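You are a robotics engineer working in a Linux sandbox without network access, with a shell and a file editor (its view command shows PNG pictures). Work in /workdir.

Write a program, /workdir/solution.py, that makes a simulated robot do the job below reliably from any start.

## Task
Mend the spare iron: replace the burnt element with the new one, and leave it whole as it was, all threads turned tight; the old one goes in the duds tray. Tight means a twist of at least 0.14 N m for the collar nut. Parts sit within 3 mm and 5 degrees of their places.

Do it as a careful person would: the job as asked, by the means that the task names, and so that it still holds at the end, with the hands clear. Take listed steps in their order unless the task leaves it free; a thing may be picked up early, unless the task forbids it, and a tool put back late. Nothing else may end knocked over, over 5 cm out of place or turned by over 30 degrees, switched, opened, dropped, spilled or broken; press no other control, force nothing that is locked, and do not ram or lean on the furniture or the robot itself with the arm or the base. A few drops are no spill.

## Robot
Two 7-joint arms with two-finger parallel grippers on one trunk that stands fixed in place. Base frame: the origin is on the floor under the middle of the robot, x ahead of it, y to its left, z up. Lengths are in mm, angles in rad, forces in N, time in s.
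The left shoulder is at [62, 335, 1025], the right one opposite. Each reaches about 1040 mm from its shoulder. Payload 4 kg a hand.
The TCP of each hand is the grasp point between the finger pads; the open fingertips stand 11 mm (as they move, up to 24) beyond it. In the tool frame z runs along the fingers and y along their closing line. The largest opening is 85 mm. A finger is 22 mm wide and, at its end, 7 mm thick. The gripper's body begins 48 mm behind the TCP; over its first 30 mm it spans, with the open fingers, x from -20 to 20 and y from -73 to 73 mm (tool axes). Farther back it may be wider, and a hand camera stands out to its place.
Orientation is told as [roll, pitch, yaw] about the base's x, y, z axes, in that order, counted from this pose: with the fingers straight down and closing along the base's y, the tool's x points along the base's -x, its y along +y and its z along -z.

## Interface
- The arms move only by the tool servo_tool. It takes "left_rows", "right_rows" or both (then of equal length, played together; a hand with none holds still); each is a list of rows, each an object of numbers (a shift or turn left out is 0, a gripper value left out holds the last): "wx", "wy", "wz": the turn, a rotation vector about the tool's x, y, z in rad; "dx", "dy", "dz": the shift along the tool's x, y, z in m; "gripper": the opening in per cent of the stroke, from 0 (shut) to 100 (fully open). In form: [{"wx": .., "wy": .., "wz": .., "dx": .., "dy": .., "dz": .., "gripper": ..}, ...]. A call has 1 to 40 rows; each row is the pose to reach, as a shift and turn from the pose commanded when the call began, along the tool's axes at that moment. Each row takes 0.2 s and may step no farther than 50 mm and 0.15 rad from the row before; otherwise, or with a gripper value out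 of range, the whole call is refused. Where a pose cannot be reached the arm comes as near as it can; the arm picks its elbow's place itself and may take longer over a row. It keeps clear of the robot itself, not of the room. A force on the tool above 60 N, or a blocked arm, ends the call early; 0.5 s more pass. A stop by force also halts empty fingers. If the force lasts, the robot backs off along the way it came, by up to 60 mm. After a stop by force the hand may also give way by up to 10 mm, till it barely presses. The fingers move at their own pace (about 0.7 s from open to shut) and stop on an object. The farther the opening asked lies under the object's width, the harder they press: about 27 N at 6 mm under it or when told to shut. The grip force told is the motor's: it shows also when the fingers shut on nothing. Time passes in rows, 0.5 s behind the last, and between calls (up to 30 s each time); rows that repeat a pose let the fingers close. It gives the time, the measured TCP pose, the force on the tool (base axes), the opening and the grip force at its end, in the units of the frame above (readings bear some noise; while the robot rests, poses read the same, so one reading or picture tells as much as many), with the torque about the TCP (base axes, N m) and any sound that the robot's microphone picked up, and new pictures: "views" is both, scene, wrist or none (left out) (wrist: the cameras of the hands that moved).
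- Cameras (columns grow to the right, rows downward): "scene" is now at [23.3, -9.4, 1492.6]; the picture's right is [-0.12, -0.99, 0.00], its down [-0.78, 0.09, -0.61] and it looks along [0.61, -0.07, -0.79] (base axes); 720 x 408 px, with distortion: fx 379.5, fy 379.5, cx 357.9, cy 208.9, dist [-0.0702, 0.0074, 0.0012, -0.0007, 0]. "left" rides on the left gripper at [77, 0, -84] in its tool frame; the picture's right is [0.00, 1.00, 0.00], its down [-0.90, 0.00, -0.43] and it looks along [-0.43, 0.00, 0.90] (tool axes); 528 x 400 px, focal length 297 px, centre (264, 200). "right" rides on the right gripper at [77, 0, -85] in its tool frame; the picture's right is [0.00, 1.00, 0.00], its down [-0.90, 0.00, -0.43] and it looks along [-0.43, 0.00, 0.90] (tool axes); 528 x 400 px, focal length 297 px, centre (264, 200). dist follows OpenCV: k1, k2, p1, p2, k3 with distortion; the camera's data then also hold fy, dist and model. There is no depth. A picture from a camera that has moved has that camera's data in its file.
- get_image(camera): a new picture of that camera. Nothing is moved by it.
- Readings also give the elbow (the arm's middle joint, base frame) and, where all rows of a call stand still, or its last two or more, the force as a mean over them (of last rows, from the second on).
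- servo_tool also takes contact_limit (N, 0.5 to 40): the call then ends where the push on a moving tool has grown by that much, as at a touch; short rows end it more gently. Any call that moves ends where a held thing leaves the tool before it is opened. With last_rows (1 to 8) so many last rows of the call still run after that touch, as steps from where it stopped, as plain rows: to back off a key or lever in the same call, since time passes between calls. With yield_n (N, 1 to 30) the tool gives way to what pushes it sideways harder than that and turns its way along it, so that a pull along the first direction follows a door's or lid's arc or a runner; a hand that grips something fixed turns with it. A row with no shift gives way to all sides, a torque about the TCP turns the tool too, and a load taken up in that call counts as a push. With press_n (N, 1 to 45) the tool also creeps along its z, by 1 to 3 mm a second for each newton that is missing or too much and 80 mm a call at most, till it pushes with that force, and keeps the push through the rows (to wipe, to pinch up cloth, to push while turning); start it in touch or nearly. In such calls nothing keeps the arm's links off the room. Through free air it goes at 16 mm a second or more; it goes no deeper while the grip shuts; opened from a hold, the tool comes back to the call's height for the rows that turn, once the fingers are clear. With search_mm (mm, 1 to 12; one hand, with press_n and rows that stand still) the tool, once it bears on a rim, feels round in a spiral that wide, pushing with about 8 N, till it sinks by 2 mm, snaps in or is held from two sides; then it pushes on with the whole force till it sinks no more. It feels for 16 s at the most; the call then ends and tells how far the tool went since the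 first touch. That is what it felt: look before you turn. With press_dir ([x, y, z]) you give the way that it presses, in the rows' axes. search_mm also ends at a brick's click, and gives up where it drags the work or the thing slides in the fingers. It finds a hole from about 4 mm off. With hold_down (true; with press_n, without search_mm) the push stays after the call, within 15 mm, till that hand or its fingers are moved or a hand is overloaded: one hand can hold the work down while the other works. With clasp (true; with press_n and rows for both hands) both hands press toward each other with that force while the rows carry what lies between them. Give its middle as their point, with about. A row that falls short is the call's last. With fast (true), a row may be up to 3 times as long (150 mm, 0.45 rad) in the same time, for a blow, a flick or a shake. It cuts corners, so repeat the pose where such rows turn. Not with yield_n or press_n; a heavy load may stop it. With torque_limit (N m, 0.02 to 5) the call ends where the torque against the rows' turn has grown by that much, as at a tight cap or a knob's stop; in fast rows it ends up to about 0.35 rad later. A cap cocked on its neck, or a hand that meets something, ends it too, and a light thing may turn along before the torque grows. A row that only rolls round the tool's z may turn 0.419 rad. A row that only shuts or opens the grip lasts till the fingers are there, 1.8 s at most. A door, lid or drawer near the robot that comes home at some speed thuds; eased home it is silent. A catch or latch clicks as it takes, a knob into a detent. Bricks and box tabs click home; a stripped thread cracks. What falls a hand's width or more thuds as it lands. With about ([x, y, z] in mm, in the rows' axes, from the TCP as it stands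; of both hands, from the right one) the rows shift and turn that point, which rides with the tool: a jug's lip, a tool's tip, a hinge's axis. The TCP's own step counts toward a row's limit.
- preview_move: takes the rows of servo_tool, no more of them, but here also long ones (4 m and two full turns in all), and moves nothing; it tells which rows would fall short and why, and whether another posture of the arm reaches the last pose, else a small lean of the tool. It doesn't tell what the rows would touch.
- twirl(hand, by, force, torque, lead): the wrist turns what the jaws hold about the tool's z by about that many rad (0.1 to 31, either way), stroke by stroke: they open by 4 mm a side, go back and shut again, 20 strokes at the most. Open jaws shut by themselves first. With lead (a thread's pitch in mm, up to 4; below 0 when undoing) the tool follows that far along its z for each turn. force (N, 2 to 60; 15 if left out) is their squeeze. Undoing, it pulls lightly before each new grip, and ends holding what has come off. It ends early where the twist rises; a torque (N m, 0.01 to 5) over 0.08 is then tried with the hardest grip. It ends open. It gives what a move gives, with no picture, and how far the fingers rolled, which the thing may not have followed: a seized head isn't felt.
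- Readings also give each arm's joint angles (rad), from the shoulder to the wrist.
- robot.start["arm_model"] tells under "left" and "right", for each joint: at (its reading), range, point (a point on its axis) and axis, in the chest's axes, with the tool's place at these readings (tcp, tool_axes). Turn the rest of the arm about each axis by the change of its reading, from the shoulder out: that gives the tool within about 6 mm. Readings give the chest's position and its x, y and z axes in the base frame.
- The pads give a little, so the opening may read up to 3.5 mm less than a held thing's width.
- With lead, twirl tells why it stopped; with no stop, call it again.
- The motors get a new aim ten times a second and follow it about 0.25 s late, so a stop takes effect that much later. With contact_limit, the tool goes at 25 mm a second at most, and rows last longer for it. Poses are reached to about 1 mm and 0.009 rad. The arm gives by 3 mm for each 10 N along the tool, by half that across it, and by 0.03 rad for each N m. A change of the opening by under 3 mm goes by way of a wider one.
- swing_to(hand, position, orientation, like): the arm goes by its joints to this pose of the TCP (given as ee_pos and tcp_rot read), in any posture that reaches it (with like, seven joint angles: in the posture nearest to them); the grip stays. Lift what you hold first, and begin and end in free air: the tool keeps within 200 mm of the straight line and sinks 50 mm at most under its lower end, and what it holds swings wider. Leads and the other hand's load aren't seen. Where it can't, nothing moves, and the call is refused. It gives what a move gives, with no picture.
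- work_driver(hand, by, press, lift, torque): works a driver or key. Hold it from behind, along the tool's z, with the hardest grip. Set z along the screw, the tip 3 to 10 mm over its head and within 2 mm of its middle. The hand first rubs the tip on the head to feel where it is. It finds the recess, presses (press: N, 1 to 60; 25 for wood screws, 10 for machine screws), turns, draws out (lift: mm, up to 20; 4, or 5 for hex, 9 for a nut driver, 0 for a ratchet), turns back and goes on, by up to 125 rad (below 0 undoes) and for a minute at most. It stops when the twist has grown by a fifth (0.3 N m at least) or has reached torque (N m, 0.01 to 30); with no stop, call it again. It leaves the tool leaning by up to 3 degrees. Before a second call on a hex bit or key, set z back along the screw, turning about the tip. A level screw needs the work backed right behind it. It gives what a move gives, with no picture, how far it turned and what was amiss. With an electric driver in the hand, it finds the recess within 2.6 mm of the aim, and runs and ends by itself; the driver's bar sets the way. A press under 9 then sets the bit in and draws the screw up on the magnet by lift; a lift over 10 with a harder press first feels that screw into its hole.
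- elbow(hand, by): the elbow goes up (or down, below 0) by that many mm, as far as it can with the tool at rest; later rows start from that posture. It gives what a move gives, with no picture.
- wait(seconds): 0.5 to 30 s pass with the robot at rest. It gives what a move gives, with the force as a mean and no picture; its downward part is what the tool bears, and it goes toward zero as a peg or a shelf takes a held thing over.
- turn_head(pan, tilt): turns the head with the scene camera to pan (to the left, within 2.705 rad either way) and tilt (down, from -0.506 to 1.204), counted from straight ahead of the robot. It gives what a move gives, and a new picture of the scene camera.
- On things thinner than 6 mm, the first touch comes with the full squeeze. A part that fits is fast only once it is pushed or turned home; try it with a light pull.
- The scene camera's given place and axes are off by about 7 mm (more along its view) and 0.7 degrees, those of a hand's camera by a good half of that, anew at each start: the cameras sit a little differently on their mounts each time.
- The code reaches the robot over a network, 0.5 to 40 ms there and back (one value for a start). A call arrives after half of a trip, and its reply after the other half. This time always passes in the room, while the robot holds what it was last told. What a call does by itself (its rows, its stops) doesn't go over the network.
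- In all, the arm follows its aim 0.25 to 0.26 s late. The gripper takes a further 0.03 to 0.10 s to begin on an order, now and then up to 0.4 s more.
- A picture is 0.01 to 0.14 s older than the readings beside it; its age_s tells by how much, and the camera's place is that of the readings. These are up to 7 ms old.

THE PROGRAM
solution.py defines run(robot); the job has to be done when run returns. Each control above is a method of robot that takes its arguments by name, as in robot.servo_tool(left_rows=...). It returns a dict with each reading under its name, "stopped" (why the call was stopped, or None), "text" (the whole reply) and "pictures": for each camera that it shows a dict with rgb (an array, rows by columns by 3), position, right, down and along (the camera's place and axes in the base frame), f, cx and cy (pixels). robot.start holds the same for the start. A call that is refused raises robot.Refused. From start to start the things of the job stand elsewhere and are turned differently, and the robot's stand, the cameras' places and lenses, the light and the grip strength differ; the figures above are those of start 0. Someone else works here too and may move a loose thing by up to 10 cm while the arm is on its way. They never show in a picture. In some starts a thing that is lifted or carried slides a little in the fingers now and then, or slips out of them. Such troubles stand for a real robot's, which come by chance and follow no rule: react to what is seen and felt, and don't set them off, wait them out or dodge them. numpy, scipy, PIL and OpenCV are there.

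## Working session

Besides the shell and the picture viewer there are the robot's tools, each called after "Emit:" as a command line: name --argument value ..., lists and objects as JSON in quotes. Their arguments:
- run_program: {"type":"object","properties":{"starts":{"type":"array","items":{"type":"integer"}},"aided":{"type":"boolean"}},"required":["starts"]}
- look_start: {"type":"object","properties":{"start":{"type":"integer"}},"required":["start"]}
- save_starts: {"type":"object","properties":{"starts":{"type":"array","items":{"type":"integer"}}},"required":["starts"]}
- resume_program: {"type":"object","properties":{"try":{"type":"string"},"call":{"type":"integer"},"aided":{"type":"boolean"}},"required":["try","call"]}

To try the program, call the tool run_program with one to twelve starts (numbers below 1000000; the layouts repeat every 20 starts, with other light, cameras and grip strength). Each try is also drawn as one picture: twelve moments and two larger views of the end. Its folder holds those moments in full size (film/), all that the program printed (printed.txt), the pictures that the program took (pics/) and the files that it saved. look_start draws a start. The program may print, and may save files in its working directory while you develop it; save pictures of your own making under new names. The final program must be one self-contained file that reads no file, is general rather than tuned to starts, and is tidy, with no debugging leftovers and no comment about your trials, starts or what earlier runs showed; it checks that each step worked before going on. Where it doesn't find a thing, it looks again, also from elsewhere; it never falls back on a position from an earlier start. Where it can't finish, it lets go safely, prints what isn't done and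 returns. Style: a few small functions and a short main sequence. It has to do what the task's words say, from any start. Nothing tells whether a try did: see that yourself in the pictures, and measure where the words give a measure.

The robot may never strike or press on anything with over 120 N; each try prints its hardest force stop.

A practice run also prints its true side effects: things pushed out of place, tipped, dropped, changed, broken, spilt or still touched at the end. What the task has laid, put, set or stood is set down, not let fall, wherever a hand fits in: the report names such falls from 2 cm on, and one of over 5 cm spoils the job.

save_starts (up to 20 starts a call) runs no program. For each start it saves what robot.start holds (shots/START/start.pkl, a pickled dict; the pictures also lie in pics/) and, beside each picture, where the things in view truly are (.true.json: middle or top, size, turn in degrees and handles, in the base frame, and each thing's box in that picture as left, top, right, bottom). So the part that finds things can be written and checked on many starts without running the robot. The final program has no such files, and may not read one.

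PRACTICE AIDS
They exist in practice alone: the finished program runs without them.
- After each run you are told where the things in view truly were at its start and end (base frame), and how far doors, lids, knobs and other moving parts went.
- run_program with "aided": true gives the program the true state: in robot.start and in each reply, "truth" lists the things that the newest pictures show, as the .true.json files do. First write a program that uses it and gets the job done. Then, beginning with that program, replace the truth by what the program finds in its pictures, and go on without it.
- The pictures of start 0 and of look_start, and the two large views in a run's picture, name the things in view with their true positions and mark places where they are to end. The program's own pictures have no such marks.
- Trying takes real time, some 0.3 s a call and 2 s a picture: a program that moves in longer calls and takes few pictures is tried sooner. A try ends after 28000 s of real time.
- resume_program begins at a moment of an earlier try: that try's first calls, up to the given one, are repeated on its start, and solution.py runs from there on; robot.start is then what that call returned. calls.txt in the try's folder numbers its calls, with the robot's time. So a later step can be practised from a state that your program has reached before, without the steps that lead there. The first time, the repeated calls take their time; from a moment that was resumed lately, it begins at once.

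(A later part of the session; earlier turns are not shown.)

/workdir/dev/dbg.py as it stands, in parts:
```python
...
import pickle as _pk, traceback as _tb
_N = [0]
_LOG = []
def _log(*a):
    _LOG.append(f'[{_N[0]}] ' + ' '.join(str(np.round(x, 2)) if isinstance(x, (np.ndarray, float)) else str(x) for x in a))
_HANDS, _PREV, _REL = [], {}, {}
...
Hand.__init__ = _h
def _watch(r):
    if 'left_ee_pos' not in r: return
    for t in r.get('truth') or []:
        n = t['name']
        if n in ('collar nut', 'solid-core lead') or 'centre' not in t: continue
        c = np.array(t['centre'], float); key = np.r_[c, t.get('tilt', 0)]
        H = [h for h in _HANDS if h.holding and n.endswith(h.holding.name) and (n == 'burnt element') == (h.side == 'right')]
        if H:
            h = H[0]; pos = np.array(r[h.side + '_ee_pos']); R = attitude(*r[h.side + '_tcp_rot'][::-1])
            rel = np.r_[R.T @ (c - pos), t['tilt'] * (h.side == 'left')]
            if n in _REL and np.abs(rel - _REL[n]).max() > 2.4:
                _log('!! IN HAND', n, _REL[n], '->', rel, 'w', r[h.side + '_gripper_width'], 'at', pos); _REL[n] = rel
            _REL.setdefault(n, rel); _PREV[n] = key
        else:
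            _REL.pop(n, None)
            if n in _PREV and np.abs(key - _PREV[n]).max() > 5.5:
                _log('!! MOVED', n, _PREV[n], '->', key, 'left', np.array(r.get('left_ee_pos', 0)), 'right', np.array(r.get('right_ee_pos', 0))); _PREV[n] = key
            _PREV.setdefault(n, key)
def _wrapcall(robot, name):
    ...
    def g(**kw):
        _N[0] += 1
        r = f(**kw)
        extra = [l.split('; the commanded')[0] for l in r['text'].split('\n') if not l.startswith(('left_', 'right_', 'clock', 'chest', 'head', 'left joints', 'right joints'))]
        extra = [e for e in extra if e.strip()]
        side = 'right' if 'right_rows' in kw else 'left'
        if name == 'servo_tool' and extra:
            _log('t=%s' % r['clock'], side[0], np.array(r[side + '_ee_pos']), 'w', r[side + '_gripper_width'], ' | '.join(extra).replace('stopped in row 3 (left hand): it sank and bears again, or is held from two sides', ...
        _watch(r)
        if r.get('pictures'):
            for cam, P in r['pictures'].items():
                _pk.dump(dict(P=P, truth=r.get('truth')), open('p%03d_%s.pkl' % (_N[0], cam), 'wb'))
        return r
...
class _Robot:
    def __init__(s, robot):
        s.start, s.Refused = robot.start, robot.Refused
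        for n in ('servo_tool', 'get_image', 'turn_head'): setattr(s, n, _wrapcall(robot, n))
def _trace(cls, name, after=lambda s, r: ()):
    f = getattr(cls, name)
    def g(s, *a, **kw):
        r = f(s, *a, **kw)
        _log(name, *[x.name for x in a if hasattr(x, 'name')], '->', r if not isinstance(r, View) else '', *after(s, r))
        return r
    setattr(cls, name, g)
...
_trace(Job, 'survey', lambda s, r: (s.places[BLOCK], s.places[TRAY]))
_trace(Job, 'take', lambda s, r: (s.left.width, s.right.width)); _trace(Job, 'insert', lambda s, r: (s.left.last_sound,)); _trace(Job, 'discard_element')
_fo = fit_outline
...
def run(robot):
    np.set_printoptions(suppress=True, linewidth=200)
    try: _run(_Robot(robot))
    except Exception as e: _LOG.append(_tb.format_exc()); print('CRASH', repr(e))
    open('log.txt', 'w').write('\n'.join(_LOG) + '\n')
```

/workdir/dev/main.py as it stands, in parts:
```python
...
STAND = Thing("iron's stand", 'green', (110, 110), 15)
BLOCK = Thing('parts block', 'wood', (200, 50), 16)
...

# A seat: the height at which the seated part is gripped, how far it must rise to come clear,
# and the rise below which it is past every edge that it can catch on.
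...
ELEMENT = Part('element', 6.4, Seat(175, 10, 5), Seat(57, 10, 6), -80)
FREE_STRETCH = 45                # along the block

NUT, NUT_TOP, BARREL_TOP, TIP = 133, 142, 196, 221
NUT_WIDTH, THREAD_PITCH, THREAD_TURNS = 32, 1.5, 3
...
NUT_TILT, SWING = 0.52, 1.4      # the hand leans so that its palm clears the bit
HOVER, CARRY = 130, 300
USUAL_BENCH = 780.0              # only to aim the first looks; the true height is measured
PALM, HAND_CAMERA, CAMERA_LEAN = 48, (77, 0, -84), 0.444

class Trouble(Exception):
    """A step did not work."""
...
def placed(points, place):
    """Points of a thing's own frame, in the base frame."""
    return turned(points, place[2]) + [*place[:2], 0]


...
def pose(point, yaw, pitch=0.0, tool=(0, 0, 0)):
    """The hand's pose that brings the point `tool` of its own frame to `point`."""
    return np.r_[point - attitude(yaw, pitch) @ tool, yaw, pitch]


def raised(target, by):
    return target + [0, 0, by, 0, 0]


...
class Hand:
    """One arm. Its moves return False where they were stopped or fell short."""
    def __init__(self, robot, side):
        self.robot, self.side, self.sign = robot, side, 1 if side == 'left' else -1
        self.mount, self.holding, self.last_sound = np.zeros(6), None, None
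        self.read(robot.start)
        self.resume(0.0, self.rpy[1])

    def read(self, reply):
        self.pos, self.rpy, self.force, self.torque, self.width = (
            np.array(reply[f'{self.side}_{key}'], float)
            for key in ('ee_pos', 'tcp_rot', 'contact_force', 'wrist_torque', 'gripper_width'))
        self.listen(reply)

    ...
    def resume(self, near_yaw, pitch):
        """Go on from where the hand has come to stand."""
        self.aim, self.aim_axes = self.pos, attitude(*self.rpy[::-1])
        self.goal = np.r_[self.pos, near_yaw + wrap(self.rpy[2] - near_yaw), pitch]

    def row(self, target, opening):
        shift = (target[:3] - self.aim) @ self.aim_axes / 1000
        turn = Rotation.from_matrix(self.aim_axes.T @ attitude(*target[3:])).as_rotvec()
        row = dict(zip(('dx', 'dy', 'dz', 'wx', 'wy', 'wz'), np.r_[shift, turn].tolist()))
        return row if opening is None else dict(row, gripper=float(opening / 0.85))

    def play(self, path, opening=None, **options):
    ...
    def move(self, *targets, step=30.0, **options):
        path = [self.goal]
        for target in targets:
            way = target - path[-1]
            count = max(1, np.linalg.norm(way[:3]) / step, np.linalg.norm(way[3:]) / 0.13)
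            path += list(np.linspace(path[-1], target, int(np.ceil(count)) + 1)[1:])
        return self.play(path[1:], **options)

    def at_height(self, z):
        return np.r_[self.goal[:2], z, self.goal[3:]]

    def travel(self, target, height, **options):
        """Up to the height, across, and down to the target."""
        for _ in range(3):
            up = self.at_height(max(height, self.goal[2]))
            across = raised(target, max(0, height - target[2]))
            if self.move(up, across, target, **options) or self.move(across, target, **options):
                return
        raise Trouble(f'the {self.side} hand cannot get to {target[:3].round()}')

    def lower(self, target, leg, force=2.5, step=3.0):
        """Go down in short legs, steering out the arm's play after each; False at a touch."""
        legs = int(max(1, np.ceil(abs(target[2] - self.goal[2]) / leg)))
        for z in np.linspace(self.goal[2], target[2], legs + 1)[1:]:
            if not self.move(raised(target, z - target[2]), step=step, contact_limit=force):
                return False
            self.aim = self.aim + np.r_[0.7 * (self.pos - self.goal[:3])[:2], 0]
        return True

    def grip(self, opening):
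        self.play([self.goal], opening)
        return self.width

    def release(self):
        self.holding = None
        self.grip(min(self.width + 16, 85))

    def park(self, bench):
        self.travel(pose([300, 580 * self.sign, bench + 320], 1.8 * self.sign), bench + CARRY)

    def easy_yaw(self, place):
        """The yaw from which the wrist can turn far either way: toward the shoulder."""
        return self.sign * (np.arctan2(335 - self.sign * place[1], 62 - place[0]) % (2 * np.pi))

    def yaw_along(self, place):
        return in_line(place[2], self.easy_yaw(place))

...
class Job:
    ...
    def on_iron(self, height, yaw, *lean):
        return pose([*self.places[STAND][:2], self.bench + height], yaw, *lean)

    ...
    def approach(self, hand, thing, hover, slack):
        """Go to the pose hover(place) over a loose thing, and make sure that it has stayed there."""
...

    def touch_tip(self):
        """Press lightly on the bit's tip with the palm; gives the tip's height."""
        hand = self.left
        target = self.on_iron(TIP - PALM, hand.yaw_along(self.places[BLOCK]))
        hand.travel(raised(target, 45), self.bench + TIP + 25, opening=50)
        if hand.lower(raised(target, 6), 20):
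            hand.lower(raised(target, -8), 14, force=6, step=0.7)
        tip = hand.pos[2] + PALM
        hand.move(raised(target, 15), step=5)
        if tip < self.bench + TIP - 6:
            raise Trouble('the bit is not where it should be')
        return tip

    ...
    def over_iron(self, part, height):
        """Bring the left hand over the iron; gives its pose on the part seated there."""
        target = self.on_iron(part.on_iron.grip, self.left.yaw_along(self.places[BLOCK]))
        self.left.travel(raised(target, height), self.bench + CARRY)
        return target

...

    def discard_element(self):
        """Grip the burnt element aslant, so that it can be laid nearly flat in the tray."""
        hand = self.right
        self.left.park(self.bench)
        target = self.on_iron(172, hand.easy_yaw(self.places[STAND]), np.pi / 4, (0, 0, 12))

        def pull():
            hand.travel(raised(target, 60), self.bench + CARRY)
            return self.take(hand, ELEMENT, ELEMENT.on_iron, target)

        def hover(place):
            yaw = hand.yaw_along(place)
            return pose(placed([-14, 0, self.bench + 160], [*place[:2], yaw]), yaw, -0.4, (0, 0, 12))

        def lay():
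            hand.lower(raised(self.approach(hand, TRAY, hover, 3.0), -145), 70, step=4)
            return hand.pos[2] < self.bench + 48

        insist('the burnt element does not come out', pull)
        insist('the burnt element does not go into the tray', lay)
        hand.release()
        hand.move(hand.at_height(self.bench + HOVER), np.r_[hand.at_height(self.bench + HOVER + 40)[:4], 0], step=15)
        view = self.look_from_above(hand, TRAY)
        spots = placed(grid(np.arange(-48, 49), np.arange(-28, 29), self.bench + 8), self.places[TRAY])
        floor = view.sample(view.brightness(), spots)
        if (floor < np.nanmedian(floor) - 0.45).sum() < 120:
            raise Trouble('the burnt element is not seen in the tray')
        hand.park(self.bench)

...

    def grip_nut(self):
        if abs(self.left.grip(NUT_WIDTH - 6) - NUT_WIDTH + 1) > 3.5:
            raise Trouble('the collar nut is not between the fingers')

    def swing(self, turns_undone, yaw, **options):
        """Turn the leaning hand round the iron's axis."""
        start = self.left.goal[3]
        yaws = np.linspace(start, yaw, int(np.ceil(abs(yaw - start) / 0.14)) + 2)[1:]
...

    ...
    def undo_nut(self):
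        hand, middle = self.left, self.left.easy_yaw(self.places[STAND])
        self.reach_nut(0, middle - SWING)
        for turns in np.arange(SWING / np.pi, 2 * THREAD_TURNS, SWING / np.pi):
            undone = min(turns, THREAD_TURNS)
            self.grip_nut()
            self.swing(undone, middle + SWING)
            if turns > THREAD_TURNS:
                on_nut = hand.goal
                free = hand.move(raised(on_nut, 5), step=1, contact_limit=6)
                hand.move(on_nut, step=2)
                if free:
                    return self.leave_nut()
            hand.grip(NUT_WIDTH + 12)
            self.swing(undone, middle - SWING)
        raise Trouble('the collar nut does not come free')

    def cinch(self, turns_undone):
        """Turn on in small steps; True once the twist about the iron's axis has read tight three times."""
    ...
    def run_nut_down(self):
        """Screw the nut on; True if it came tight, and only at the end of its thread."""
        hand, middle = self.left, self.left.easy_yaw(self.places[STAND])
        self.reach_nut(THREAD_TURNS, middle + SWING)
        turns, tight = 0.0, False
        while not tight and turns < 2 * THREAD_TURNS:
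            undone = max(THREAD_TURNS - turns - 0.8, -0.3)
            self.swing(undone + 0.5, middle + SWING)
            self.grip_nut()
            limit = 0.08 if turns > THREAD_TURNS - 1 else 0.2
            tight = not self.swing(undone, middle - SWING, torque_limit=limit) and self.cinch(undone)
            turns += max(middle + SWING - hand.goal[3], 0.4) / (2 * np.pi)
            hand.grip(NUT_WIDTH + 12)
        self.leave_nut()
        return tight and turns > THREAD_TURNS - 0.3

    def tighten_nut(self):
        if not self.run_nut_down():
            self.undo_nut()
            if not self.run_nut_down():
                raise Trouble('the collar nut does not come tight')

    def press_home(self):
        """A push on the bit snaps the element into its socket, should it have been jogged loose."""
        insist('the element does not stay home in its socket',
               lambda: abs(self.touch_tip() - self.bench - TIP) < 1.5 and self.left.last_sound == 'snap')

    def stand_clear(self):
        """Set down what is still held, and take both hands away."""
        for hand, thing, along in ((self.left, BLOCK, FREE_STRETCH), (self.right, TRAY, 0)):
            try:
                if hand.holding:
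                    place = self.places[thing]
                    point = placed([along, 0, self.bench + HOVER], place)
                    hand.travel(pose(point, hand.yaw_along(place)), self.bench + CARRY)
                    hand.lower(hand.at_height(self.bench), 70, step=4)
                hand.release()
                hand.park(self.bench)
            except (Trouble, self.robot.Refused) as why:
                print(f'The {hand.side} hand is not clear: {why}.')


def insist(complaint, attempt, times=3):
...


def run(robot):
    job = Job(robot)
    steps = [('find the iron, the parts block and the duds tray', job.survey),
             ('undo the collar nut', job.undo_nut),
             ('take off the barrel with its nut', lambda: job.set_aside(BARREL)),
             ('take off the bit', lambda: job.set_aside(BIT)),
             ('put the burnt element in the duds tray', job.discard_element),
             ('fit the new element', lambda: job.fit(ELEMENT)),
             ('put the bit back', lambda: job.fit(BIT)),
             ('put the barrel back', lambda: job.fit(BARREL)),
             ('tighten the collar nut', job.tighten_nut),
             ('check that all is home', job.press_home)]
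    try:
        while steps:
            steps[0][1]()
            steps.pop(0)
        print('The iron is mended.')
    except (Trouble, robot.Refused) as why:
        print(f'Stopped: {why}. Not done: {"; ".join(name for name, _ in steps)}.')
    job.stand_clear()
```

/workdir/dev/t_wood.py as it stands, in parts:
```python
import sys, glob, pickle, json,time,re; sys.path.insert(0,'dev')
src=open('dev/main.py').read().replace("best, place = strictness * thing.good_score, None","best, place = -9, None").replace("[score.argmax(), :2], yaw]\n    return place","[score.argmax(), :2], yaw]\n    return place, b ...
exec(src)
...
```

View /tmp/m.png

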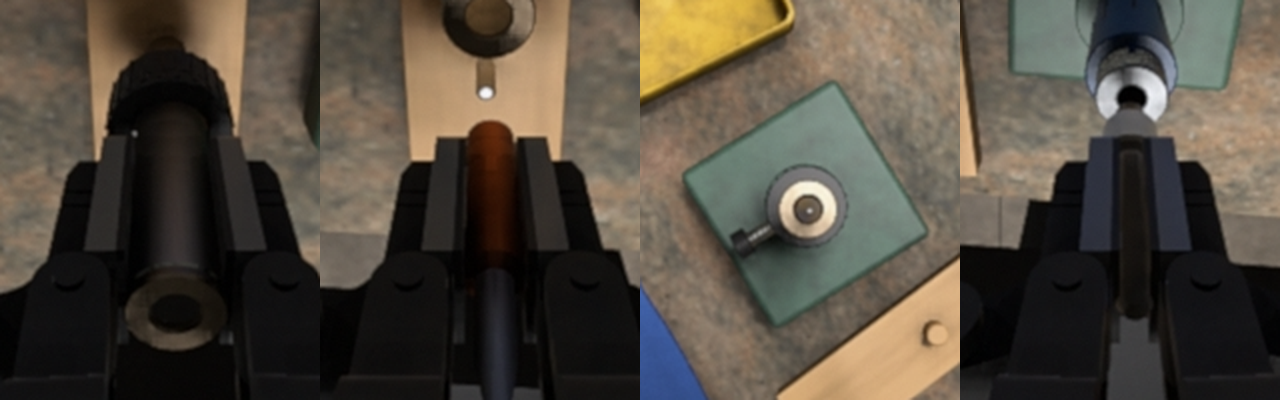

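```bash
cd /workdir && cp dev/main.py dev/main_v2.py && python3 - <<'EOF'
s=open('dev/main.py').read()
def rep(a,b,n=1):
    global s
    assert s.count(a)==n,(s.count(a),a)
    s=s.replace(a,b)
a=s.index("# A seat:"); b=s.index("FREE_STRETCH")
s=s[:a]+'''# A seat: the height at which the seated part is gripped, how far above that the part lands
# if it is off centre, and how far it must rise to come clear.
Seat = namedtuple('Seat', 'grip rim depth')
Part = namedtuple('Part', 'name width on_iron on_block along_block')
BARREL = Part('barrel', 17.5, Seat(180, 57, 97), Seat(62, 18, 28), 0)
BIT = Part('bit', 11.5, Seat(182, 44, 44), Seat(52, 18, 18), -40)
ELEMENT = Part('element', 6.4, Seat(175, 10, 10), Seat(57, 10, 10), -80)
'''+s[b:]
rep("PALM, HAND_CAMERA, CAMERA_LEAN = 48, (77, 0, -84), 0.444","PALM, FINGERTIPS = 48, 24        # behind and beyond the TCP\nHAND_CAMERA, CAMERA_LEAN = (77, 0, -84), 0.444")
rep('''    def grip(self, opening):
''','''    def lift(self, by, **options):
        return self.move(raised(self.goal, by), **options)

    def grip(self, opening):
''')
a=s.index("    def touch_tip(self):"); b=s.index("    def discard_element(self):")
s=s[:a]+'''    def over_iron(self, height):
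        """Bring the left hand over the iron; gives its pose at that height on the iron's axis."""
        target = self.on_iron(height, self.left.yaw_along(self.places[BLOCK]))
        self.left.travel(raised(target, CARRY - height), self.bench + CARRY)
        return target

    def over_block(self, part):
        """Bring the left hand over the part's seat on the block; gives its pose on the part seated there."""
        def hover(place):
            return pose(placed([part.along_block, 0, self.bench + HOVER], place), self.left.yaw_along(place))
        return raised(self.approach(self.left, BLOCK, hover, 1.0), part.on_block.grip - HOVER)

    def touch_tip(self):
        """Press lightly on the bit's tip with the palm; gives the tip's height."""
        hand, target = self.left, self.over_iron(TIP - PALM)
        hand.move(raised(target, 50), opening=50)
        if hand.lower(raised(target, 6), 22, step=5) and hand.lower(raised(target, -8), 14, step=0.7):
            raise Trouble('the bit is not where it should be')
        hand.play([hand.goal] * 8, press_n=4)
        tip = hand.pos[2] + PALM
        hand.lift(15, step=3)
        return tip

    def grasp(self, hand, part, target):
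        """From above, grip a part at the target pose."""
        hand.grip(part.width + 18)
        if hand.lower(raised(target, 9), 60, force=4, step=5) and hand.lower(target, 3, force=4):
            if abs(hand.grip(0) - part.width) < 2.5:
                hand.holding = part
                return True
            hand.release()
        return False

    def take(self, hand, part, seat, target):
        """Grip a seated part and draw it out."""
        if not self.grasp(hand, part, target):
            return False
        if hand.lift(15, step=3, contact_limit=20):
            return hand.lift(seat.depth, step=6)
        hand.release()
        return False

    def insert(self, seat, target, press):
        """From above, lower the held part onto its seat, feeling round where it catches, and let go."""
        hand, snaps = self.left, seat is ELEMENT.on_iron
        if snaps:
            hand.last_sound = None
        if hand.lower(raised(target, seat.depth + 8), 50, step=4):
            hand.lower(raised(target, seat.depth + 2), 2)
        for _ in range(4):
            hand.lower(hand.at_height(target[2] - 8), 12)
            sunk = hand.pos[2] < target[2] + 0.7 * seat.rim
            if sunk:
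                hand.lift(-7, step=1, contact_limit=press)
            if hand.last_sound == 'snap' if snaps else sunk:
                hand.release()
                hand.lift(60, step=15)
                return True
            hand.play([hand.goal] * 3, press_n=press, search_mm=4)
        hand.lift(seat.depth + 15, step=6)
        return False

    def put_on_block(self, part):
        """Land on the seat's rim first: that shows that it is there, and how far the part has slid."""
        hand, seat = self.left, part.on_block

        def attempt():
            target = self.over_block(part)
            beside = pose(target[:3], target[3], tool=(0, 4, 0))
            hand.move(np.r_[beside[:2], hand.goal[2:]])
            if hand.lower(raised(beside, seat.rim - 6), 25):
                return False
            slid = hand.pos[2] - target[2] - seat.rim
            hand.lift(seat.depth - seat.rim + 8, step=4)
            return self.insert(seat, raised(target, slid), 6)

        insist(f'the {part.name} does not go on the block', attempt)

    def set_aside(self, part):
        insist(f'the {part.name} does not come off',
               lambda: self.take(self.left, part, part.on_iron, self.over_iron(part.on_iron.grip)))
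        self.put_on_block(part)

    def fit(self, part):
        """Bring a part from the block to the iron; if it will not go on, put it back and grip it anew."""
        for _ in range(3):
            insist(f'the {part.name} cannot be picked up',
                   lambda: self.take(self.left, part, part.on_block, self.over_block(part)))
            if self.insert(part.on_iron, self.over_iron(part.on_iron.grip), 10):
                return
            self.put_on_block(part)
        raise Trouble(f'the {part.name} does not go on the iron')

    def seat_barrel(self):
        """Feel the barrel's top with the fingertips; if it has caught on the element, work it down."""
        hand = self.left
        for _ in range(5):
            target = self.over_iron(BARREL_TOP + FINGERTIPS)
            hand.move(raised(target, 30), opening=13)
            if hand.lower(raised(target, -6), 18, step=2):
                raise Trouble('the barrel is not on the iron')
            rise = hand.pos[2] - target[2]
            hand.lift(10)
            if rise < 5:
                return
            if self.grasp(hand, BARREL, raised(target, BARREL.on_iron.grip + rise - BARREL_TOP - FINGERTIPS)):
                hand.play([hand.goal] * 3, press_n=10, search_mm=3)
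                hand.release()
        raise Trouble('the barrel does not go home')

    def press_home(self):
        """Where the element was heard to pop loose, a push on the bit snaps it back into its socket."""
        for _ in range(4):
            if self.left.last_sound != 'snap':
                self.touch_tip()
        return self.left.last_sound == 'snap'

'''+s[b:]
rep('''    def grip_nut(self):
        if abs(self.left.grip(NUT_WIDTH - 6) - NUT_WIDTH + 1) > 3.5:''','''    def grip_nut(self, squeeze=6):
        if abs(self.left.grip(NUT_WIDTH - squeeze) - NUT_WIDTH + 1) > 3.5:''')
rep('''        turns, tight = 0.0, False
''','''        turns, squeeze, tight = 0.0, 6, False
''')
rep('''            self.grip_nut()
            limit = 0.08 if turns > THREAD_TURNS - 1 else 0.2
            tight = not self.swing(undone, middle - SWING, torque_limit=limit) and self.cinch(undone)
''','''            self.grip_nut(squeeze)
            if not self.swing(undone, middle - SWING, torque_limit=0.08 if turns > THREAD_TURNS - 1 else 0.2):
                tight, squeeze = self.cinch(undone), min(squeeze + 2, 12)
''')
a=s.index("    def tighten_nut(self):"); b=s.index("    def stand_clear(self):")
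s=s[:a]+'''    def tighten_nut(self):
        """Screw the nut tight over the snapped-in element; if either is amiss, undo it and begin again."""
        for again in range(3):
            if again:
                self.undo_nut()
                self.seat_barrel()
            self.press_home()
            if self.run_nut_down() and self.press_home():
                return
        raise Trouble('the collar nut does not come tight with the element home')

'''+s[b:]
rep('''             ('put the barrel back', lambda: job.fit(BARREL)),
             ('tighten the collar nut', job.tighten_nut),
             ('check that all is home', job.press_home)]''','''             ('press the bit home', job.press_home),
             ('put the barrel back', lambda: job.fit(BARREL)),
             ('seat the barrel', job.seat_barrel),
             ('tighten the collar nut', job.tighten_nut)]''')
open('dev/main.py','w').write(s)
d=open('dev/dbg.py').read()
d=d.replace("_trace(Job, 'discard_element')","_trace(Job, 'discard_element'); _trace(Job, 'seat_barrel'); _trace(Job, 'put_on_block')")
d=d.replace("'w', r[side + '_gripper_width'], ' | '","'w', r[side + '_gripper_width'], r[side + '_gripper_force'], ' | '")
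d=d.replace(".replace('the left tool went since the first touch', 'went')",".replace('the left tool went since the first touch', 'went').replace('the force on the tool changed by as much as was asked', 'touch').replace('stopped in row ', 'r').replace(' (left hand):', '')")
d=d.replace("            _REL.setdefault(n, rel)","            if n not in _REL: _log('   held', n, rel)\n            _REL.setdefault(n, rel)")
open('dev/dbg.py','w').write(d)
EOF
cat dev/main.py dev/dbg.py > solution.py; python3 -c "import solution"
```

```text
(no output)
```

Emit:
run_program --starts '[46]' --aided true

```text
start 46: the program ran to its end; ended at 330 s after 186 calls; force stops 0; side effects: none; picture: runs/022_start46/film.png
truly, at the start (base frame, mm): hollow copper bit middle [450.0, -105.0, 964.0], turned -90.0 degrees; steel barrel middle [450.0, -105.0, 945.0], turned -90.0 degrees; new element middle [375.0, 10.0, 819.0], turned -85.0 degrees; collar nut middle [450.0, -105.0, 913.0], turned -90.0 degrees; duds top [440.0, -259.0, 784.0], turned -70.0 degrees; iron parts block middle [455.0, 16.0, 797.0], turned -85.0 degrees; spare iron stand middle [450.0, -105.0, 847.0], turned -90.0 degrees
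truly, at the end (base frame, mm): hollow copper bit middle [411.0, 13.0, 833.0], turned -92.0 degrees; steel barrel middle [451.0, 15.0, 827.0], turned -90.0 degrees; new element middle [372.0, 11.0, 819.0], turned -86.0 degrees; collar nut middle [451.0, 15.0, 805.0], turned -55.0 degrees; burnt element middle [442.0, -257.0, 790.0], turned -67.0 degrees; duds top [440.0, -259.0, 784.0], turned -70.0 degrees; duds tray middle [440.0, -259.0, 792.0], turned -70.0 degrees; parts scale tare button middle [586.0, -400.0, 799.0], slid to -0.0 (shut 0.0, open 2.0); flux brush middle [634.0, -464.0, 784.0], turned 3.0 degrees; solid-core lead middle [630.0, -520.0, 782.0], turned -6.0 degrees; solid-core lead middle [630.0, -542.0, 782.0], turned -1.0 degrees; solid-core lead middle [630.0, -564.0, 782.0], turned 4.0 degrees; spare iron stand middle [450.0, -105.0, 847.0], turned -90.0 degrees; parts scale middle [672.0, -345.0, 789.0], turned -90.0 degrees
truly, parts that move: parts scale tare button slides from 0 (shut) to 2 (open) mm: -0 at the start, -0 to -0 on the way, -0 at the end
Stopped: the right hand cannot get to [ 300. -580. 1100.]. Not done: put the burnt element in the duds tray; fit the new element; put the bit back; press the bit home; put the barrel back; seat the barrel; tighten the collar nut.
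The right hand is not clear: the right hand cannot get to [ 300. -580. 1100.].
```

```bash
cd /workdir; grep -v "fit \[\|look_round" runs/022_start46/log.txt | sed 's/  */ /g' | cut -c1-230 | head -70; tail -22 runs/022_start46/calls.txt | head -22
```

```text
[27] t=41.4 l [ 451. -105.1 952.8] w 50.1 0.0 r11 touch
[29] t=45.1 l [ 451.5 -106.1 965.2] w 50.1 0.2 heard: pop
[29] touch_tip -> 1000.8
[29] measure_iron -> True [ 450.07 -105.36 0. ] 779.79 [-6.1 -4.38 3.02 -0.65 -0.12 -0.41]
[32] survey -> None [456. 15. 0.08] [ 437. -268. 0.28]
[64] undo_nut -> None
[73] held steel barrel [-1.25 -0.37 12.8 0. ]
[74] take barrel -> True 17.7 85.2
[80] approach parts block -> [454.87 15.85 909.79 3.22 0. ]
[90] approach parts block -> [455.01 16.05 909.79 3.22 0. ]
[100] approach parts block -> [454.63 15.82 909.79 3.22 0. ]
[104] t=196.8 l [454.5 19.4 851.9] w 17.7 28.1 r7 touch
[111] t=203.6 l [454.6 15.7 851.9] w 17.7 28.0 r3 touch
[112] t=221.8 l [454.1 15.5 839.3] w 17.7 28.2 went: [-0.7, -0.4, -0.2]
[113] t=222.7 l [452.7 15.1 839.4] w 17.7 27.7 r2 touch
[114] t=224.2 l [452.4 15.6 839.4] w 17.7 27.7 r5 touch
[116] insert -> True pop
[116] put_on_block barrel -> None
[125] held hollow copper bit [-1.03 0.33 -1.69 0. ]
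[126] take bit -> True 12.2 85.2
[132] approach parts block -> [411.59 13.14 909.79 3.19 0. ]
[136] t=256.4 l [410.4 16.5 849.3] w 12.2 27.5 r8 touch
[144] t=264.0 l [411.4 13.1 831.5] w 12.2 27.3 r3 touch
[145] t=265.5 l [411.3 13.2 831.5] w 12.2 27.9 r5 touch
[147] insert -> True pop
[147] put_on_block bit -> None
[155] t=286.6 r [ 442.6 -109.6 960.9] w 6.4 27.2 heard: snap
[156] t=288.1 r [ 444.2 -110. 976.1] w 6.4 26.7 heard: pop
[157] take element -> True 28.2 6.4
[161] held burnt element [-10.66 0.11 23.57 0. ]
[163] approach duds tray -> [ 453.55 -251.82 950.84 -2.78 -0.4 ]
[166] t=308.1 r [ 452.7 -252.2 816.7] w 6.4 27.2 r12 (right hand): touch
[167] !! MOVED burnt element [ 435. -259. 799. 68.] -> [ 442. -257. 790. 95.] left [ 300.4 579.1 1103.4] right [ 452.7 -252.2 816.7]
[172] t=317.6 r [ 363.7 -426.9 1089.4] w 22.7 0.0 right hand out of reach, approached as far as the arm can: row 8 (row 8: joint 6, 7 at its end (1 is at the shoulder); short by 20.0 mm and 0.052 rad)
[173] t=318.3 r [ 363.9 -426.6 1089.5] w 22.7 0.0 right hand out of reach, approached as far as the arm can: row 1 (row 1: joint 6, 7 at its end (1 is at the shoulder); short by 28.0 mm and 0.07 rad)
[174] t=319.2 r [ 363. -426.5 1088.6] w 22.7 0.0 right hand out of reach, approached as far as the arm can: row 2 (row 2: joint 6, 7 at its end (1 is at the shoulder); short by 27.0 mm and 0.07 rad)
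[175] t=319.9 r [ 361.7 -427.6 1087.4] w 22.7 0.0 right hand out of reach, approached as far as the arm can: row 1 (row 1: joint 6, 7 at its end (1 is at the shoulder); short by 27.0 mm and 0.07 rad)
[176] t=320.8 r [ 361.7 -427.5 1086.5] w 22.7 0.1 right hand out of reach, approached as far as the arm can: row 2 (row 2: joint 6, 7 at its end (1 is at the shoulder); short by 28.0 mm and 0.07 rad)
[177] t=321.6 r [ 360.5 -428.5 1086.7] w 22.7 0.1 right hand out of reach, approached as far as the arm can: row 1 (row 1: joint 6, 7 at its end (1 is at the shoulder); short by 27.0 mm and 0.07 rad)
[181] t=325.8 r [ 359.5 -428.4 1086.5] w 38.9 0.0 right hand out of reach, approached as far as the arm can: row 2 (row 2: joint 6, 7 at its end (1 is at the shoulder); short by 27.0 mm and 0.07 rad)
[182] t=326.5 r [ 359.3 -429. 1085.5] w 38.9 0.1 right hand out of reach, approached as far as the arm can: row 1 (row 1: joint 6, 7 at its end (1 is at the shoulder); short by 26.0 mm and 0.07 rad)
[183] t=327.4 r [ 358.2 -429. 1085.7] w 38.9 0.1 right hand out of reach, approached as far as the arm can: row 2 (row 2: joint 6, 7 at its end (1 is at the shoulder); short by 28.0 mm and 0.07 rad)
[184] t=328.1 r [ 357.2 -428.9 1085.7] w 38.9 0.1 right hand out of reach, approached as far as the arm can: row 1 (row 1: joint 6, 7 at its end (1 is at the shoulder); short by 26.0 mm and 0.07 rad)
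[185] t=329.0 r [ 356.2 -429.8 1084.5] w 38.9 0.1 right hand out of reach, approached as far as the arm can: row 2 (row 2: joint 6, 7 at its end (1 is at the shoulder); short by 26.0 mm and 0.07 rad)
[186] t=329.7 r [ 355.2 -429.6 1084.6] w 38.9 0.1 right hand out of reach, approached as far as the arm can: row 1 (row 1: joint 6, 7 at its end (1 is at the shoulder); short by 27.0 mm and 0.07 rad)
165 305.2 s servo_tool
166 308.1 s servo_tool
167 309.4 s servo_tool
168 312.1 s servo_tool
169 314.2 s servo_tool
170 314.9 s servo_tool
171 314.9 s get_image
172 317.6 s servo_tool
173 318.3 s servo_tool
174 319.2 s servo_tool
175 319.9 s servo_tool
176 320.8 s servo_tool
177 321.6 s servo_tool
178 322.5 s servo_tool
179 323.6 s servo_tool
180 324.8 s servo_tool
181 325.8 s servo_tool
182 326.5 s servo_tool
183 327.4 s servo_tool
184 328.1 s servo_tool
185 329.0 s servo_tool
186 329.7 s servo_tool
```

```bash
cd /workdir
python3 - <<'EOF'
import pickle, numpy as np
S=pickle.load(open('shots/0/start.pkl','rb'))
for side in ('left','right'):
    M=S['arm_model'][side]
    print(side, {k:v for k,v in M.items() if k!='joints'})
    for j in M['joints']: print('  ',j)
print([k for k in S if 'joint' in k])
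EOF
cat > dev/x3.py <<'EOF'

def _run(robot):
    job = Job(robot); hand = job.right
    print(robot.start['right_joint angles'], hand.pos, hand.rpy, robot.start['left_joint angles'])
    hand.resume(-3.0, 0.0)
    for t in np.linspace(hand.goal, [300, -580, 1100, -1.8, 0], 7)[1:]:
        r = robot.servo_tool(right_rows=[hand.row(p, None) for p in np.linspace(hand.goal, t, 4)[1:]]); hand.read(r); hand.resume(t[3], 0.0)
        print(hand.pos, hand.rpy, r['right_joint angles'], r['right_elbow'], 'out of reach' in r['text'])
EOF
cat dev/main.py dev/dbg.py dev/x3.py > solution.py
```

```text
left {'at': [0.41486, 0.03683, -0.12531, 1.38003, 0.00454, 1.72508, 2.60229], 'range': [[-3.05433, 3.05433], [-2.19911, 2.19911], [-3.05433, 3.05433], [0.03491, 2.53073], [-3.05433, 3.05433], [-2.04204, 2.04204], [-3.05433, 3.05433]], 'point': [[60.0, 330.0, -128.4], [62.2, 334.9, 0.0], [71.8, 337.6, 210.2], [75.6, 329.0, 420.5], [249.1, 217.8, 452.6], [338.8, 163.9, 468.8], [338.7, 163.7, 301.4]], 'axis': [[0.0, 0.0, -1.0], [0.4031, 0.9152, 0.0], [0.0337, -0.0148, 0.9993], [0.5142, 0.8577, -0.0046], [0.8478, -0.5075, 0.1537], [0.5136, 0.858, -0.0001], [0.0, -0.0001, -1.0]], 'slides': [False, False, False, False, False, False, False], 'tcp': [338.7, 163.7, 159.3], 'tool_axes': [[-1.0, 0.0001, 0.0], [0.0001, 1.0, -0.0001], [0.0, -0.0001, -1.0]]}Traceback (most recent call last):
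  File "<stdin>", line 6, in <module>
KeyError: 'joints'
```

Emit:
resume_program --try "runs/022_start46" --call 170

```text
start 46: the program ran to its end; ended at 320 s after 6 calls; force stops 0; side effects: none; picture: runs/023_start46/film.png
truly, at the start (base frame, mm): hollow copper bit middle [450.0, -105.0, 964.0], turned -90.0 degrees; steel barrel middle [450.0, -105.0, 945.0], turned -90.0 degrees; new element middle [375.0, 10.0, 819.0], turned -85.0 degrees; collar nut middle [450.0, -105.0, 913.0], turned -90.0 degrees; duds top [440.0, -259.0, 784.0], turned -70.0 degrees; iron parts block middle [455.0, 16.0, 797.0], turned -85.0 degrees; spare iron stand middle [450.0, -105.0, 847.0], turned -90.0 degrees
truly, at the end (base frame, mm): hollow copper bit middle [411.0, 13.0, 833.0], turned -92.0 degrees; steel barrel middle [451.0, 15.0, 827.0], turned -90.0 degrees; new element middle [372.0, 11.0, 819.0], turned -86.0 degrees; collar nut middle [451.0, 15.0, 805.0], turned -55.0 degrees; burnt element middle [442.0, -257.0, 790.0], turned -67.0 degrees; duds top [440.0, -259.0, 784.0], turned -70.0 degrees; duds tray middle [440.0, -259.0, 792.0], turned -70.0 degrees; parts scale tare button middle [586.0, -400.0, 799.0], slid to -0.0 (shut 0.0, open 2.0); flux brush middle [634.0, -464.0, 784.0], turned 3.0 degrees; solid-core lead middle [630.0, -520.0, 782.0], turned -6.0 degrees; solid-core lead middle [630.0, -542.0, 782.0], turned -1.0 degrees; solid-core lead middle [630.0, -564.0, 782.0], turned 4.0 degrees; parts scale middle [672.0, -345.0, 789.0], turned -90.0 degrees; spare iron stand middle [450.0, -105.0, 847.0], turned -90.0 degrees
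truly, parts that move: parts scale tare button slides from 0 (shut) to 2 (open) mm: -0 at the start, -0 to -0 on the way, -0 at the end; left table drawer slides from 0 (shut) to 320 (open) mm: 0 at the start, 0 to 0 on the way, 0 at the end
[2.358, -0.707, 1.381, 1.583, -2.445, -1.684, 2.557] [ 438.  -257.6 1079.2] [ 0.     0.    -2.787] [1.152, -0.463, 1.422, 1.623, 0.466, 1.588, 1.599]
[ 413.7 -312.1 1083.1] [-0.005  0.    -2.62 ] [2.175, -0.77, 1.215, 1.655, -2.421, -1.752, 2.738] [231.7, -562.5, 1326.7] False
[ 392.3 -365.1 1086.9] [ 0.003  0.004 -2.459] [2.028, -0.836, 1.084, 1.7, -2.391, -1.829, 2.934] [203.3, -602.7, 1311.1] False
[ 369.8 -419.2 1090.7] [ 0.    0.   -2.29] [1.976, -0.988, 0.909, 1.712, -2.323, -2.016, 3.063] [204.8, -645.3, 1262.9] False
[ 365.5 -425.5 1089.8] [ 0.002 -0.002 -2.273] [1.979, -1.016, 0.876, 1.721, -2.314, -2.049, 3.06] [208.7, -653.5, 1251.1] True
[ 364.3 -426.3 1089.7] [ 0.002 -0.002 -2.273] [1.976, -1.016, 0.874, 1.723, -2.316, -2.051, 3.06] [206.1, -655.0, 1250.4] True
CRASH Refused('row 1 steps farther than a row can; nothing moved')
```

```bash
cd /workdir && python3 - <<'EOF'
s=open('dev/main.py').read()
def rep(a,b,n=1):
    global s
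    assert s.count(a)==n,(s.count(a),a)
    s=s.replace(a,b)
rep("Seat(62, 18, 28)","Seat(62, 12.5, 24)")
a=s.index("    def travel(self, target, height, **options):"); b=s.index("    def lower(self, target, leg")
s=s[:a]+'''    def in_reach(self, target):
        """The target, lowered as far as it takes for the arm to hold the hand upright there."""
        far = np.hypot(*(target[:2] - self.shoulder))
        return np.r_[target[:2], min(target[2], 715 + np.sqrt(max(725 ** 2 - far ** 2, 0))), target[3:]]

    def travel(self, target, height, **options):
        """Up to the height, across, and down to the target; where the wrist binds, by way of a fresh posture."""
        for again in range(3):
            if again == 2:
                self.unwind()
            up = self.in_reach(self.at_height(max(height, self.goal[2])))
            across = self.in_reach(raised(target, max(0, height - target[2])))
            if self.move(up, across, self.in_reach(target), **options):
                return
        raise Trouble(f'the {self.side} hand cannot get to {target[:3].round()}')

    def unwind(self):
        like = [*self.robot.start[f'{self.side}_joint angles'][:6], 0.0]
        self.read(self.robot.swing_to(hand=self.side, position=self.aside[:3].tolist(),
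                                      orientation=[0, 0, self.aside[3]], like=like))
        self.resume(self.aside[3], 0.0)

'''+s[b:]
rep('''        self.mount, self.holding, self.last_sound = np.zeros(6), None, None
''','''        self.shoulder = np.array([62, 335 * self.sign])
        self.aside = pose([300, 580 * self.sign, USUAL_BENCH + 320], 1.8 * self.sign)
        self.mount, self.holding, self.last_sound = np.zeros(6), None, None
''')
rep("self.travel(pose([300, 580 * self.sign, bench + 320], 1.8 * self.sign), bench + CARRY)","self.travel(self.aside, bench + CARRY)")
rep('''        return self.sign * (np.arctan2(335 - self.sign * place[1], 62 - place[0]) % (2 * np.pi))''','''        x, y = self.shoulder - place[:2]
        return self.sign * (np.arctan2(self.sign * y, x) % (2 * np.pi))''')
rep('''        """Grip the burnt element aslant, so that it can be laid nearly flat in the tray."""''','''        """Grip the burnt element aslant from the side, so that it can be laid nearly flat in the tray."""''')
rep("self.on_iron(172, hand.easy_yaw(self.places[STAND]), np.pi / 4, (0, 0, 12))","self.on_iron(172, hand.easy_yaw(self.places[STAND]) + 1.1, np.pi / 4, (0, 0, 12))")
open('dev/main.py','w').write(s)
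d=open('dev/dbg.py').read()
d=d.replace("('servo_tool', 'get_image', 'turn_head')","('servo_tool', 'get_image', 'turn_head', 'swing_to')")
d=d.replace("        _watch(r)\n","        _watch(r)\n        if name == 'swing_to': _log('!! SWING', r['text'][:100])\n        for sd in _Q:\n            if sd + '_joint angles' in r: _Q[sd].append(r[sd + '_joint angles'])\n")
d=d.replace("_N = [0]\n","_N = [0]\n_Q = {'left': [], 'right': []}\n")
d=d.replace("    open('log.txt', 'w')","    for sd, q in _Q.items(): _log('JOINTS', sd, np.min(q or [0], 0), np.max(q or [0], 0))\n    open('log.txt', 'w')")
open('dev/dbg.py','w').write(d)
EOF
cat > dev/x3.py <<'EOF'

def _run(robot):
    job = Job(robot); hand = job.right
    robot.start = dict(robot.start); robot.start['right_joint angles'] = [0.546, 0.072, -0.01, 1.253, 0.0, 1.817, 2.587]
    hand.resume(-3.0, 0.0)
    hand.park(780)
    print(hand.pos, hand.rpy, _Q['right'][-1])
    hand.travel(pose([440, -259, 1080], -2.8), 1080)
    print(hand.pos, hand.rpy, _Q['right'][-1])
    hand.park(780)
EOF
cat dev/main.py dev/dbg.py dev/x3.py > solution.py; python3 -c "import solution"
```

```text
(no output)
```

Emit:
resume_program --try "runs/022_start46" --call 170

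```text
start 46: the program ran to its end; ended at 340 s after 6 calls; force stops 0; side effects: none; picture: runs/024_start46/film.png
truly, at the start (base frame, mm): hollow copper bit middle [450.0, -105.0, 964.0], turned -90.0 degrees; steel barrel middle [450.0, -105.0, 945.0], turned -90.0 degrees; new element middle [375.0, 10.0, 819.0], turned -85.0 degrees; collar nut middle [450.0, -105.0, 913.0], turned -90.0 degrees; duds top [440.0, -259.0, 784.0], turned -70.0 degrees; iron parts block middle [455.0, 16.0, 797.0], turned -85.0 degrees; spare iron stand middle [450.0, -105.0, 847.0], turned -90.0 degrees
truly, at the end (base frame, mm): hollow copper bit middle [411.0, 13.0, 833.0], turned -92.0 degrees; steel barrel middle [451.0, 15.0, 827.0], turned -90.0 degrees; new element middle [372.0, 11.0, 819.0], turned -86.0 degrees; collar nut middle [451.0, 15.0, 805.0], turned -55.0 degrees; burnt element middle [442.0, -257.0, 790.0], turned -67.0 degrees; duds top [440.0, -259.0, 784.0], turned -70.0 degrees
truly, parts that move: parts scale tare button slides from 0 (shut) to 2 (open) mm: -0 at the start, -0 to -0 on the way, -0 at the end
[ 300.6 -579.9 1100.8] [-0.002 -0.002 -1.799] [1.318, -0.759, 1.173, 1.621, 0.71, 1.806, 1.265]
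[ 440.4 -257.8 1079.7] [ 0.005 -0.004 -2.801] [2.393, -0.353, 1.901, 1.569, 0.339, 1.464, -0.171]
```

```bash
cd /workdir
cat > dev/x4.py <<'EOF'

def _run(robot):
    job = Job(robot); hand = job.left
    job.bench = 779.8; job.places = {STAND: np.array([349.82, -5.21, 0]), BLOCK: np.array([354, 116, 0.21])}
    hand.resume(hand.easy_yaw(job.places[STAND]), 0.0)
    target = job.on_iron(TIP - PALM, hand.goal[3]); hand.last_sound = 'pop'
    def jog():
        for d in (3, -3, 4, -4):
            if hand.last_sound == 'pop': return
            hand.lower(raised(target, 3), 20, step=5); hand.lower(raised(target, -8), 14, step=0.7)
            hand.play([hand.goal] * 4, press_n=7)
            hand.move(hand.goal + [d * 0.7, 0, -1.5, 0, 0], step=1); hand.lift(15, step=3)
    for force, slow in ((2, 0), (3, 0), (4, 0), (3, 1), (4, 1), (6, 1)):
        out = ''
        for k in range(6):
            jog(); a = hand.last_sound
            hand.move(raised(target, 28)); hand.lower(raised(target, 6), 22, step=5); hand.lower(raised(target, -8), 14, step=0.7)
            b = hand.last_sound
            hand.play([hand.goal] * 8, press_n=force); c = hand.last_sound
            if slow: hand.play([hand.goal] * 5, press_n=1)
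            hand.lift(15, step=3)
            out += ' %s%s%s%s' % (a[0], b[0], c[0], hand.last_sound[0])
        print(force, slow, out)
EOF
cat dev/main.py dev/dbg.py dev/x4.py > solution.py; python3 -c "import solution"
```

```text
(no output)
```

Emit:
resume_program --try "runs/019_start58" --call 281

```text
start 58: the program ran to its end; ended at 990 s after 323 calls; force stops 0; side effects: none; picture: runs/025_start58/film.png
truly, at the start (base frame, mm): hollow copper bit middle [350.0, -5.0, 964.0], turned -90.0 degrees; steel barrel middle [350.0, -5.0, 945.0], turned -90.0 degrees; new element middle [275.0, 99.0, 819.0], turned -78.0 degrees; collar nut middle [350.0, -5.0, 913.0], turned -90.0 degrees; duds top [321.0, -172.0, 784.0], turned -120.0 degrees; parts scale tare button middle [486.0, -300.0, 799.0], slid to -0.0 (shut 0.0, open 2.0); iron parts block middle [354.0, 116.0, 797.0], turned -78.0 degrees; duds tray middle [321.0, -172.0, 792.0], turned -120.0 degrees; spare iron stand middle [350.0, -5.0, 847.0], turned -90.0 degrees; parts scale middle [572.0, -245.0, 789.0], turned -90.0 degrees; flux brush middle [534.0, -364.0, 784.0], turned 3.0 degrees; bench rag middle [623.0, 34.0, 783.0], its own corners [[457.0, 203.0, 784.0], [455.0, -120.0, 783.0], [778.0, -129.0, 784.0], [781.0, 195.0, 783.0]], 100% lying open; solid-core lead middle [530.0, -420.0, 782.0], turned -6.0 degrees; solid-core lead middle [530.0, -442.0, 782.0], turned -1.0 degrees; lid middle [820.0, -85.0, 990.0], turned -90.0 degrees; solid-core lead middle [530.0, -464.0, 782.0], turned 4.0 degrees
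truly, at the end (base frame, mm): hollow copper bit middle [350.0, -5.0, 964.0], turned -92.0 degrees; steel barrel middle [350.0, -5.0, 945.0], turned -91.0 degrees; collar nut middle [350.0, -5.0, 913.0], turned -47.0 degrees; burnt element middle [318.0, -175.0, 790.0], turned -115.0 degrees; duds top [321.0, -172.0, 784.0], turned -120.0 degrees; spare iron stand middle [350.0, -5.0, 847.0], turned -90.0 degrees; iron parts block middle [353.0, 115.0, 797.0], turned -78.0 degrees; duds tray middle [321.0, -172.0, 792.0], turned -120.0 degrees; bench rag middle [623.0, 34.0, 783.0], its own corners [[457.0, 203.0, 784.0], [455.0, -120.0, 783.0], [778.0, -129.0, 784.0], [781.0, 195.0, 783.0]], 100% lying open; parts scale tare button middle [486.0, -300.0, 799.0], slid to -0.0 (shut 0.0, open 2.0); parts scale middle [572.0, -245.0, 789.0], turned -90.0 degrees; scrap tray middle [505.0, -600.0, 791.0], turned -90.0 degrees; solid-core lead middle [530.0, -464.0, 782.0], turned 4.0 degrees; solid-core lead middle [530.0, -442.0, 782.0], turned -1.0 degrees; solid-core lead middle [530.0, -420.0, 782.0], turned -6.0 degrees; test key middle [625.0, -592.0, 816.0], slid to -0.0 (shut 0.0, open 2.0)
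truly, parts that move: parts scale tare button slides from 0 (shut) to 2 (open) mm: -0 at the start, -0 to -0 on the way, -0 at the end; test key slides from 0 (shut) to 2 (open) mm: -0 at the start, -0 to -0 on the way, -0 at the end
2 0  pspp psss psss pssp psss ppss
3 0  psss pssp pspp ppsp psss psss
4 0  pssp psss psss psss psss psss
3 1  psss ppss psss psss pssp pssp
4 1  pssp psss psss psss pssp psss
6 1  pssp pssp pssp psss psss psss
```

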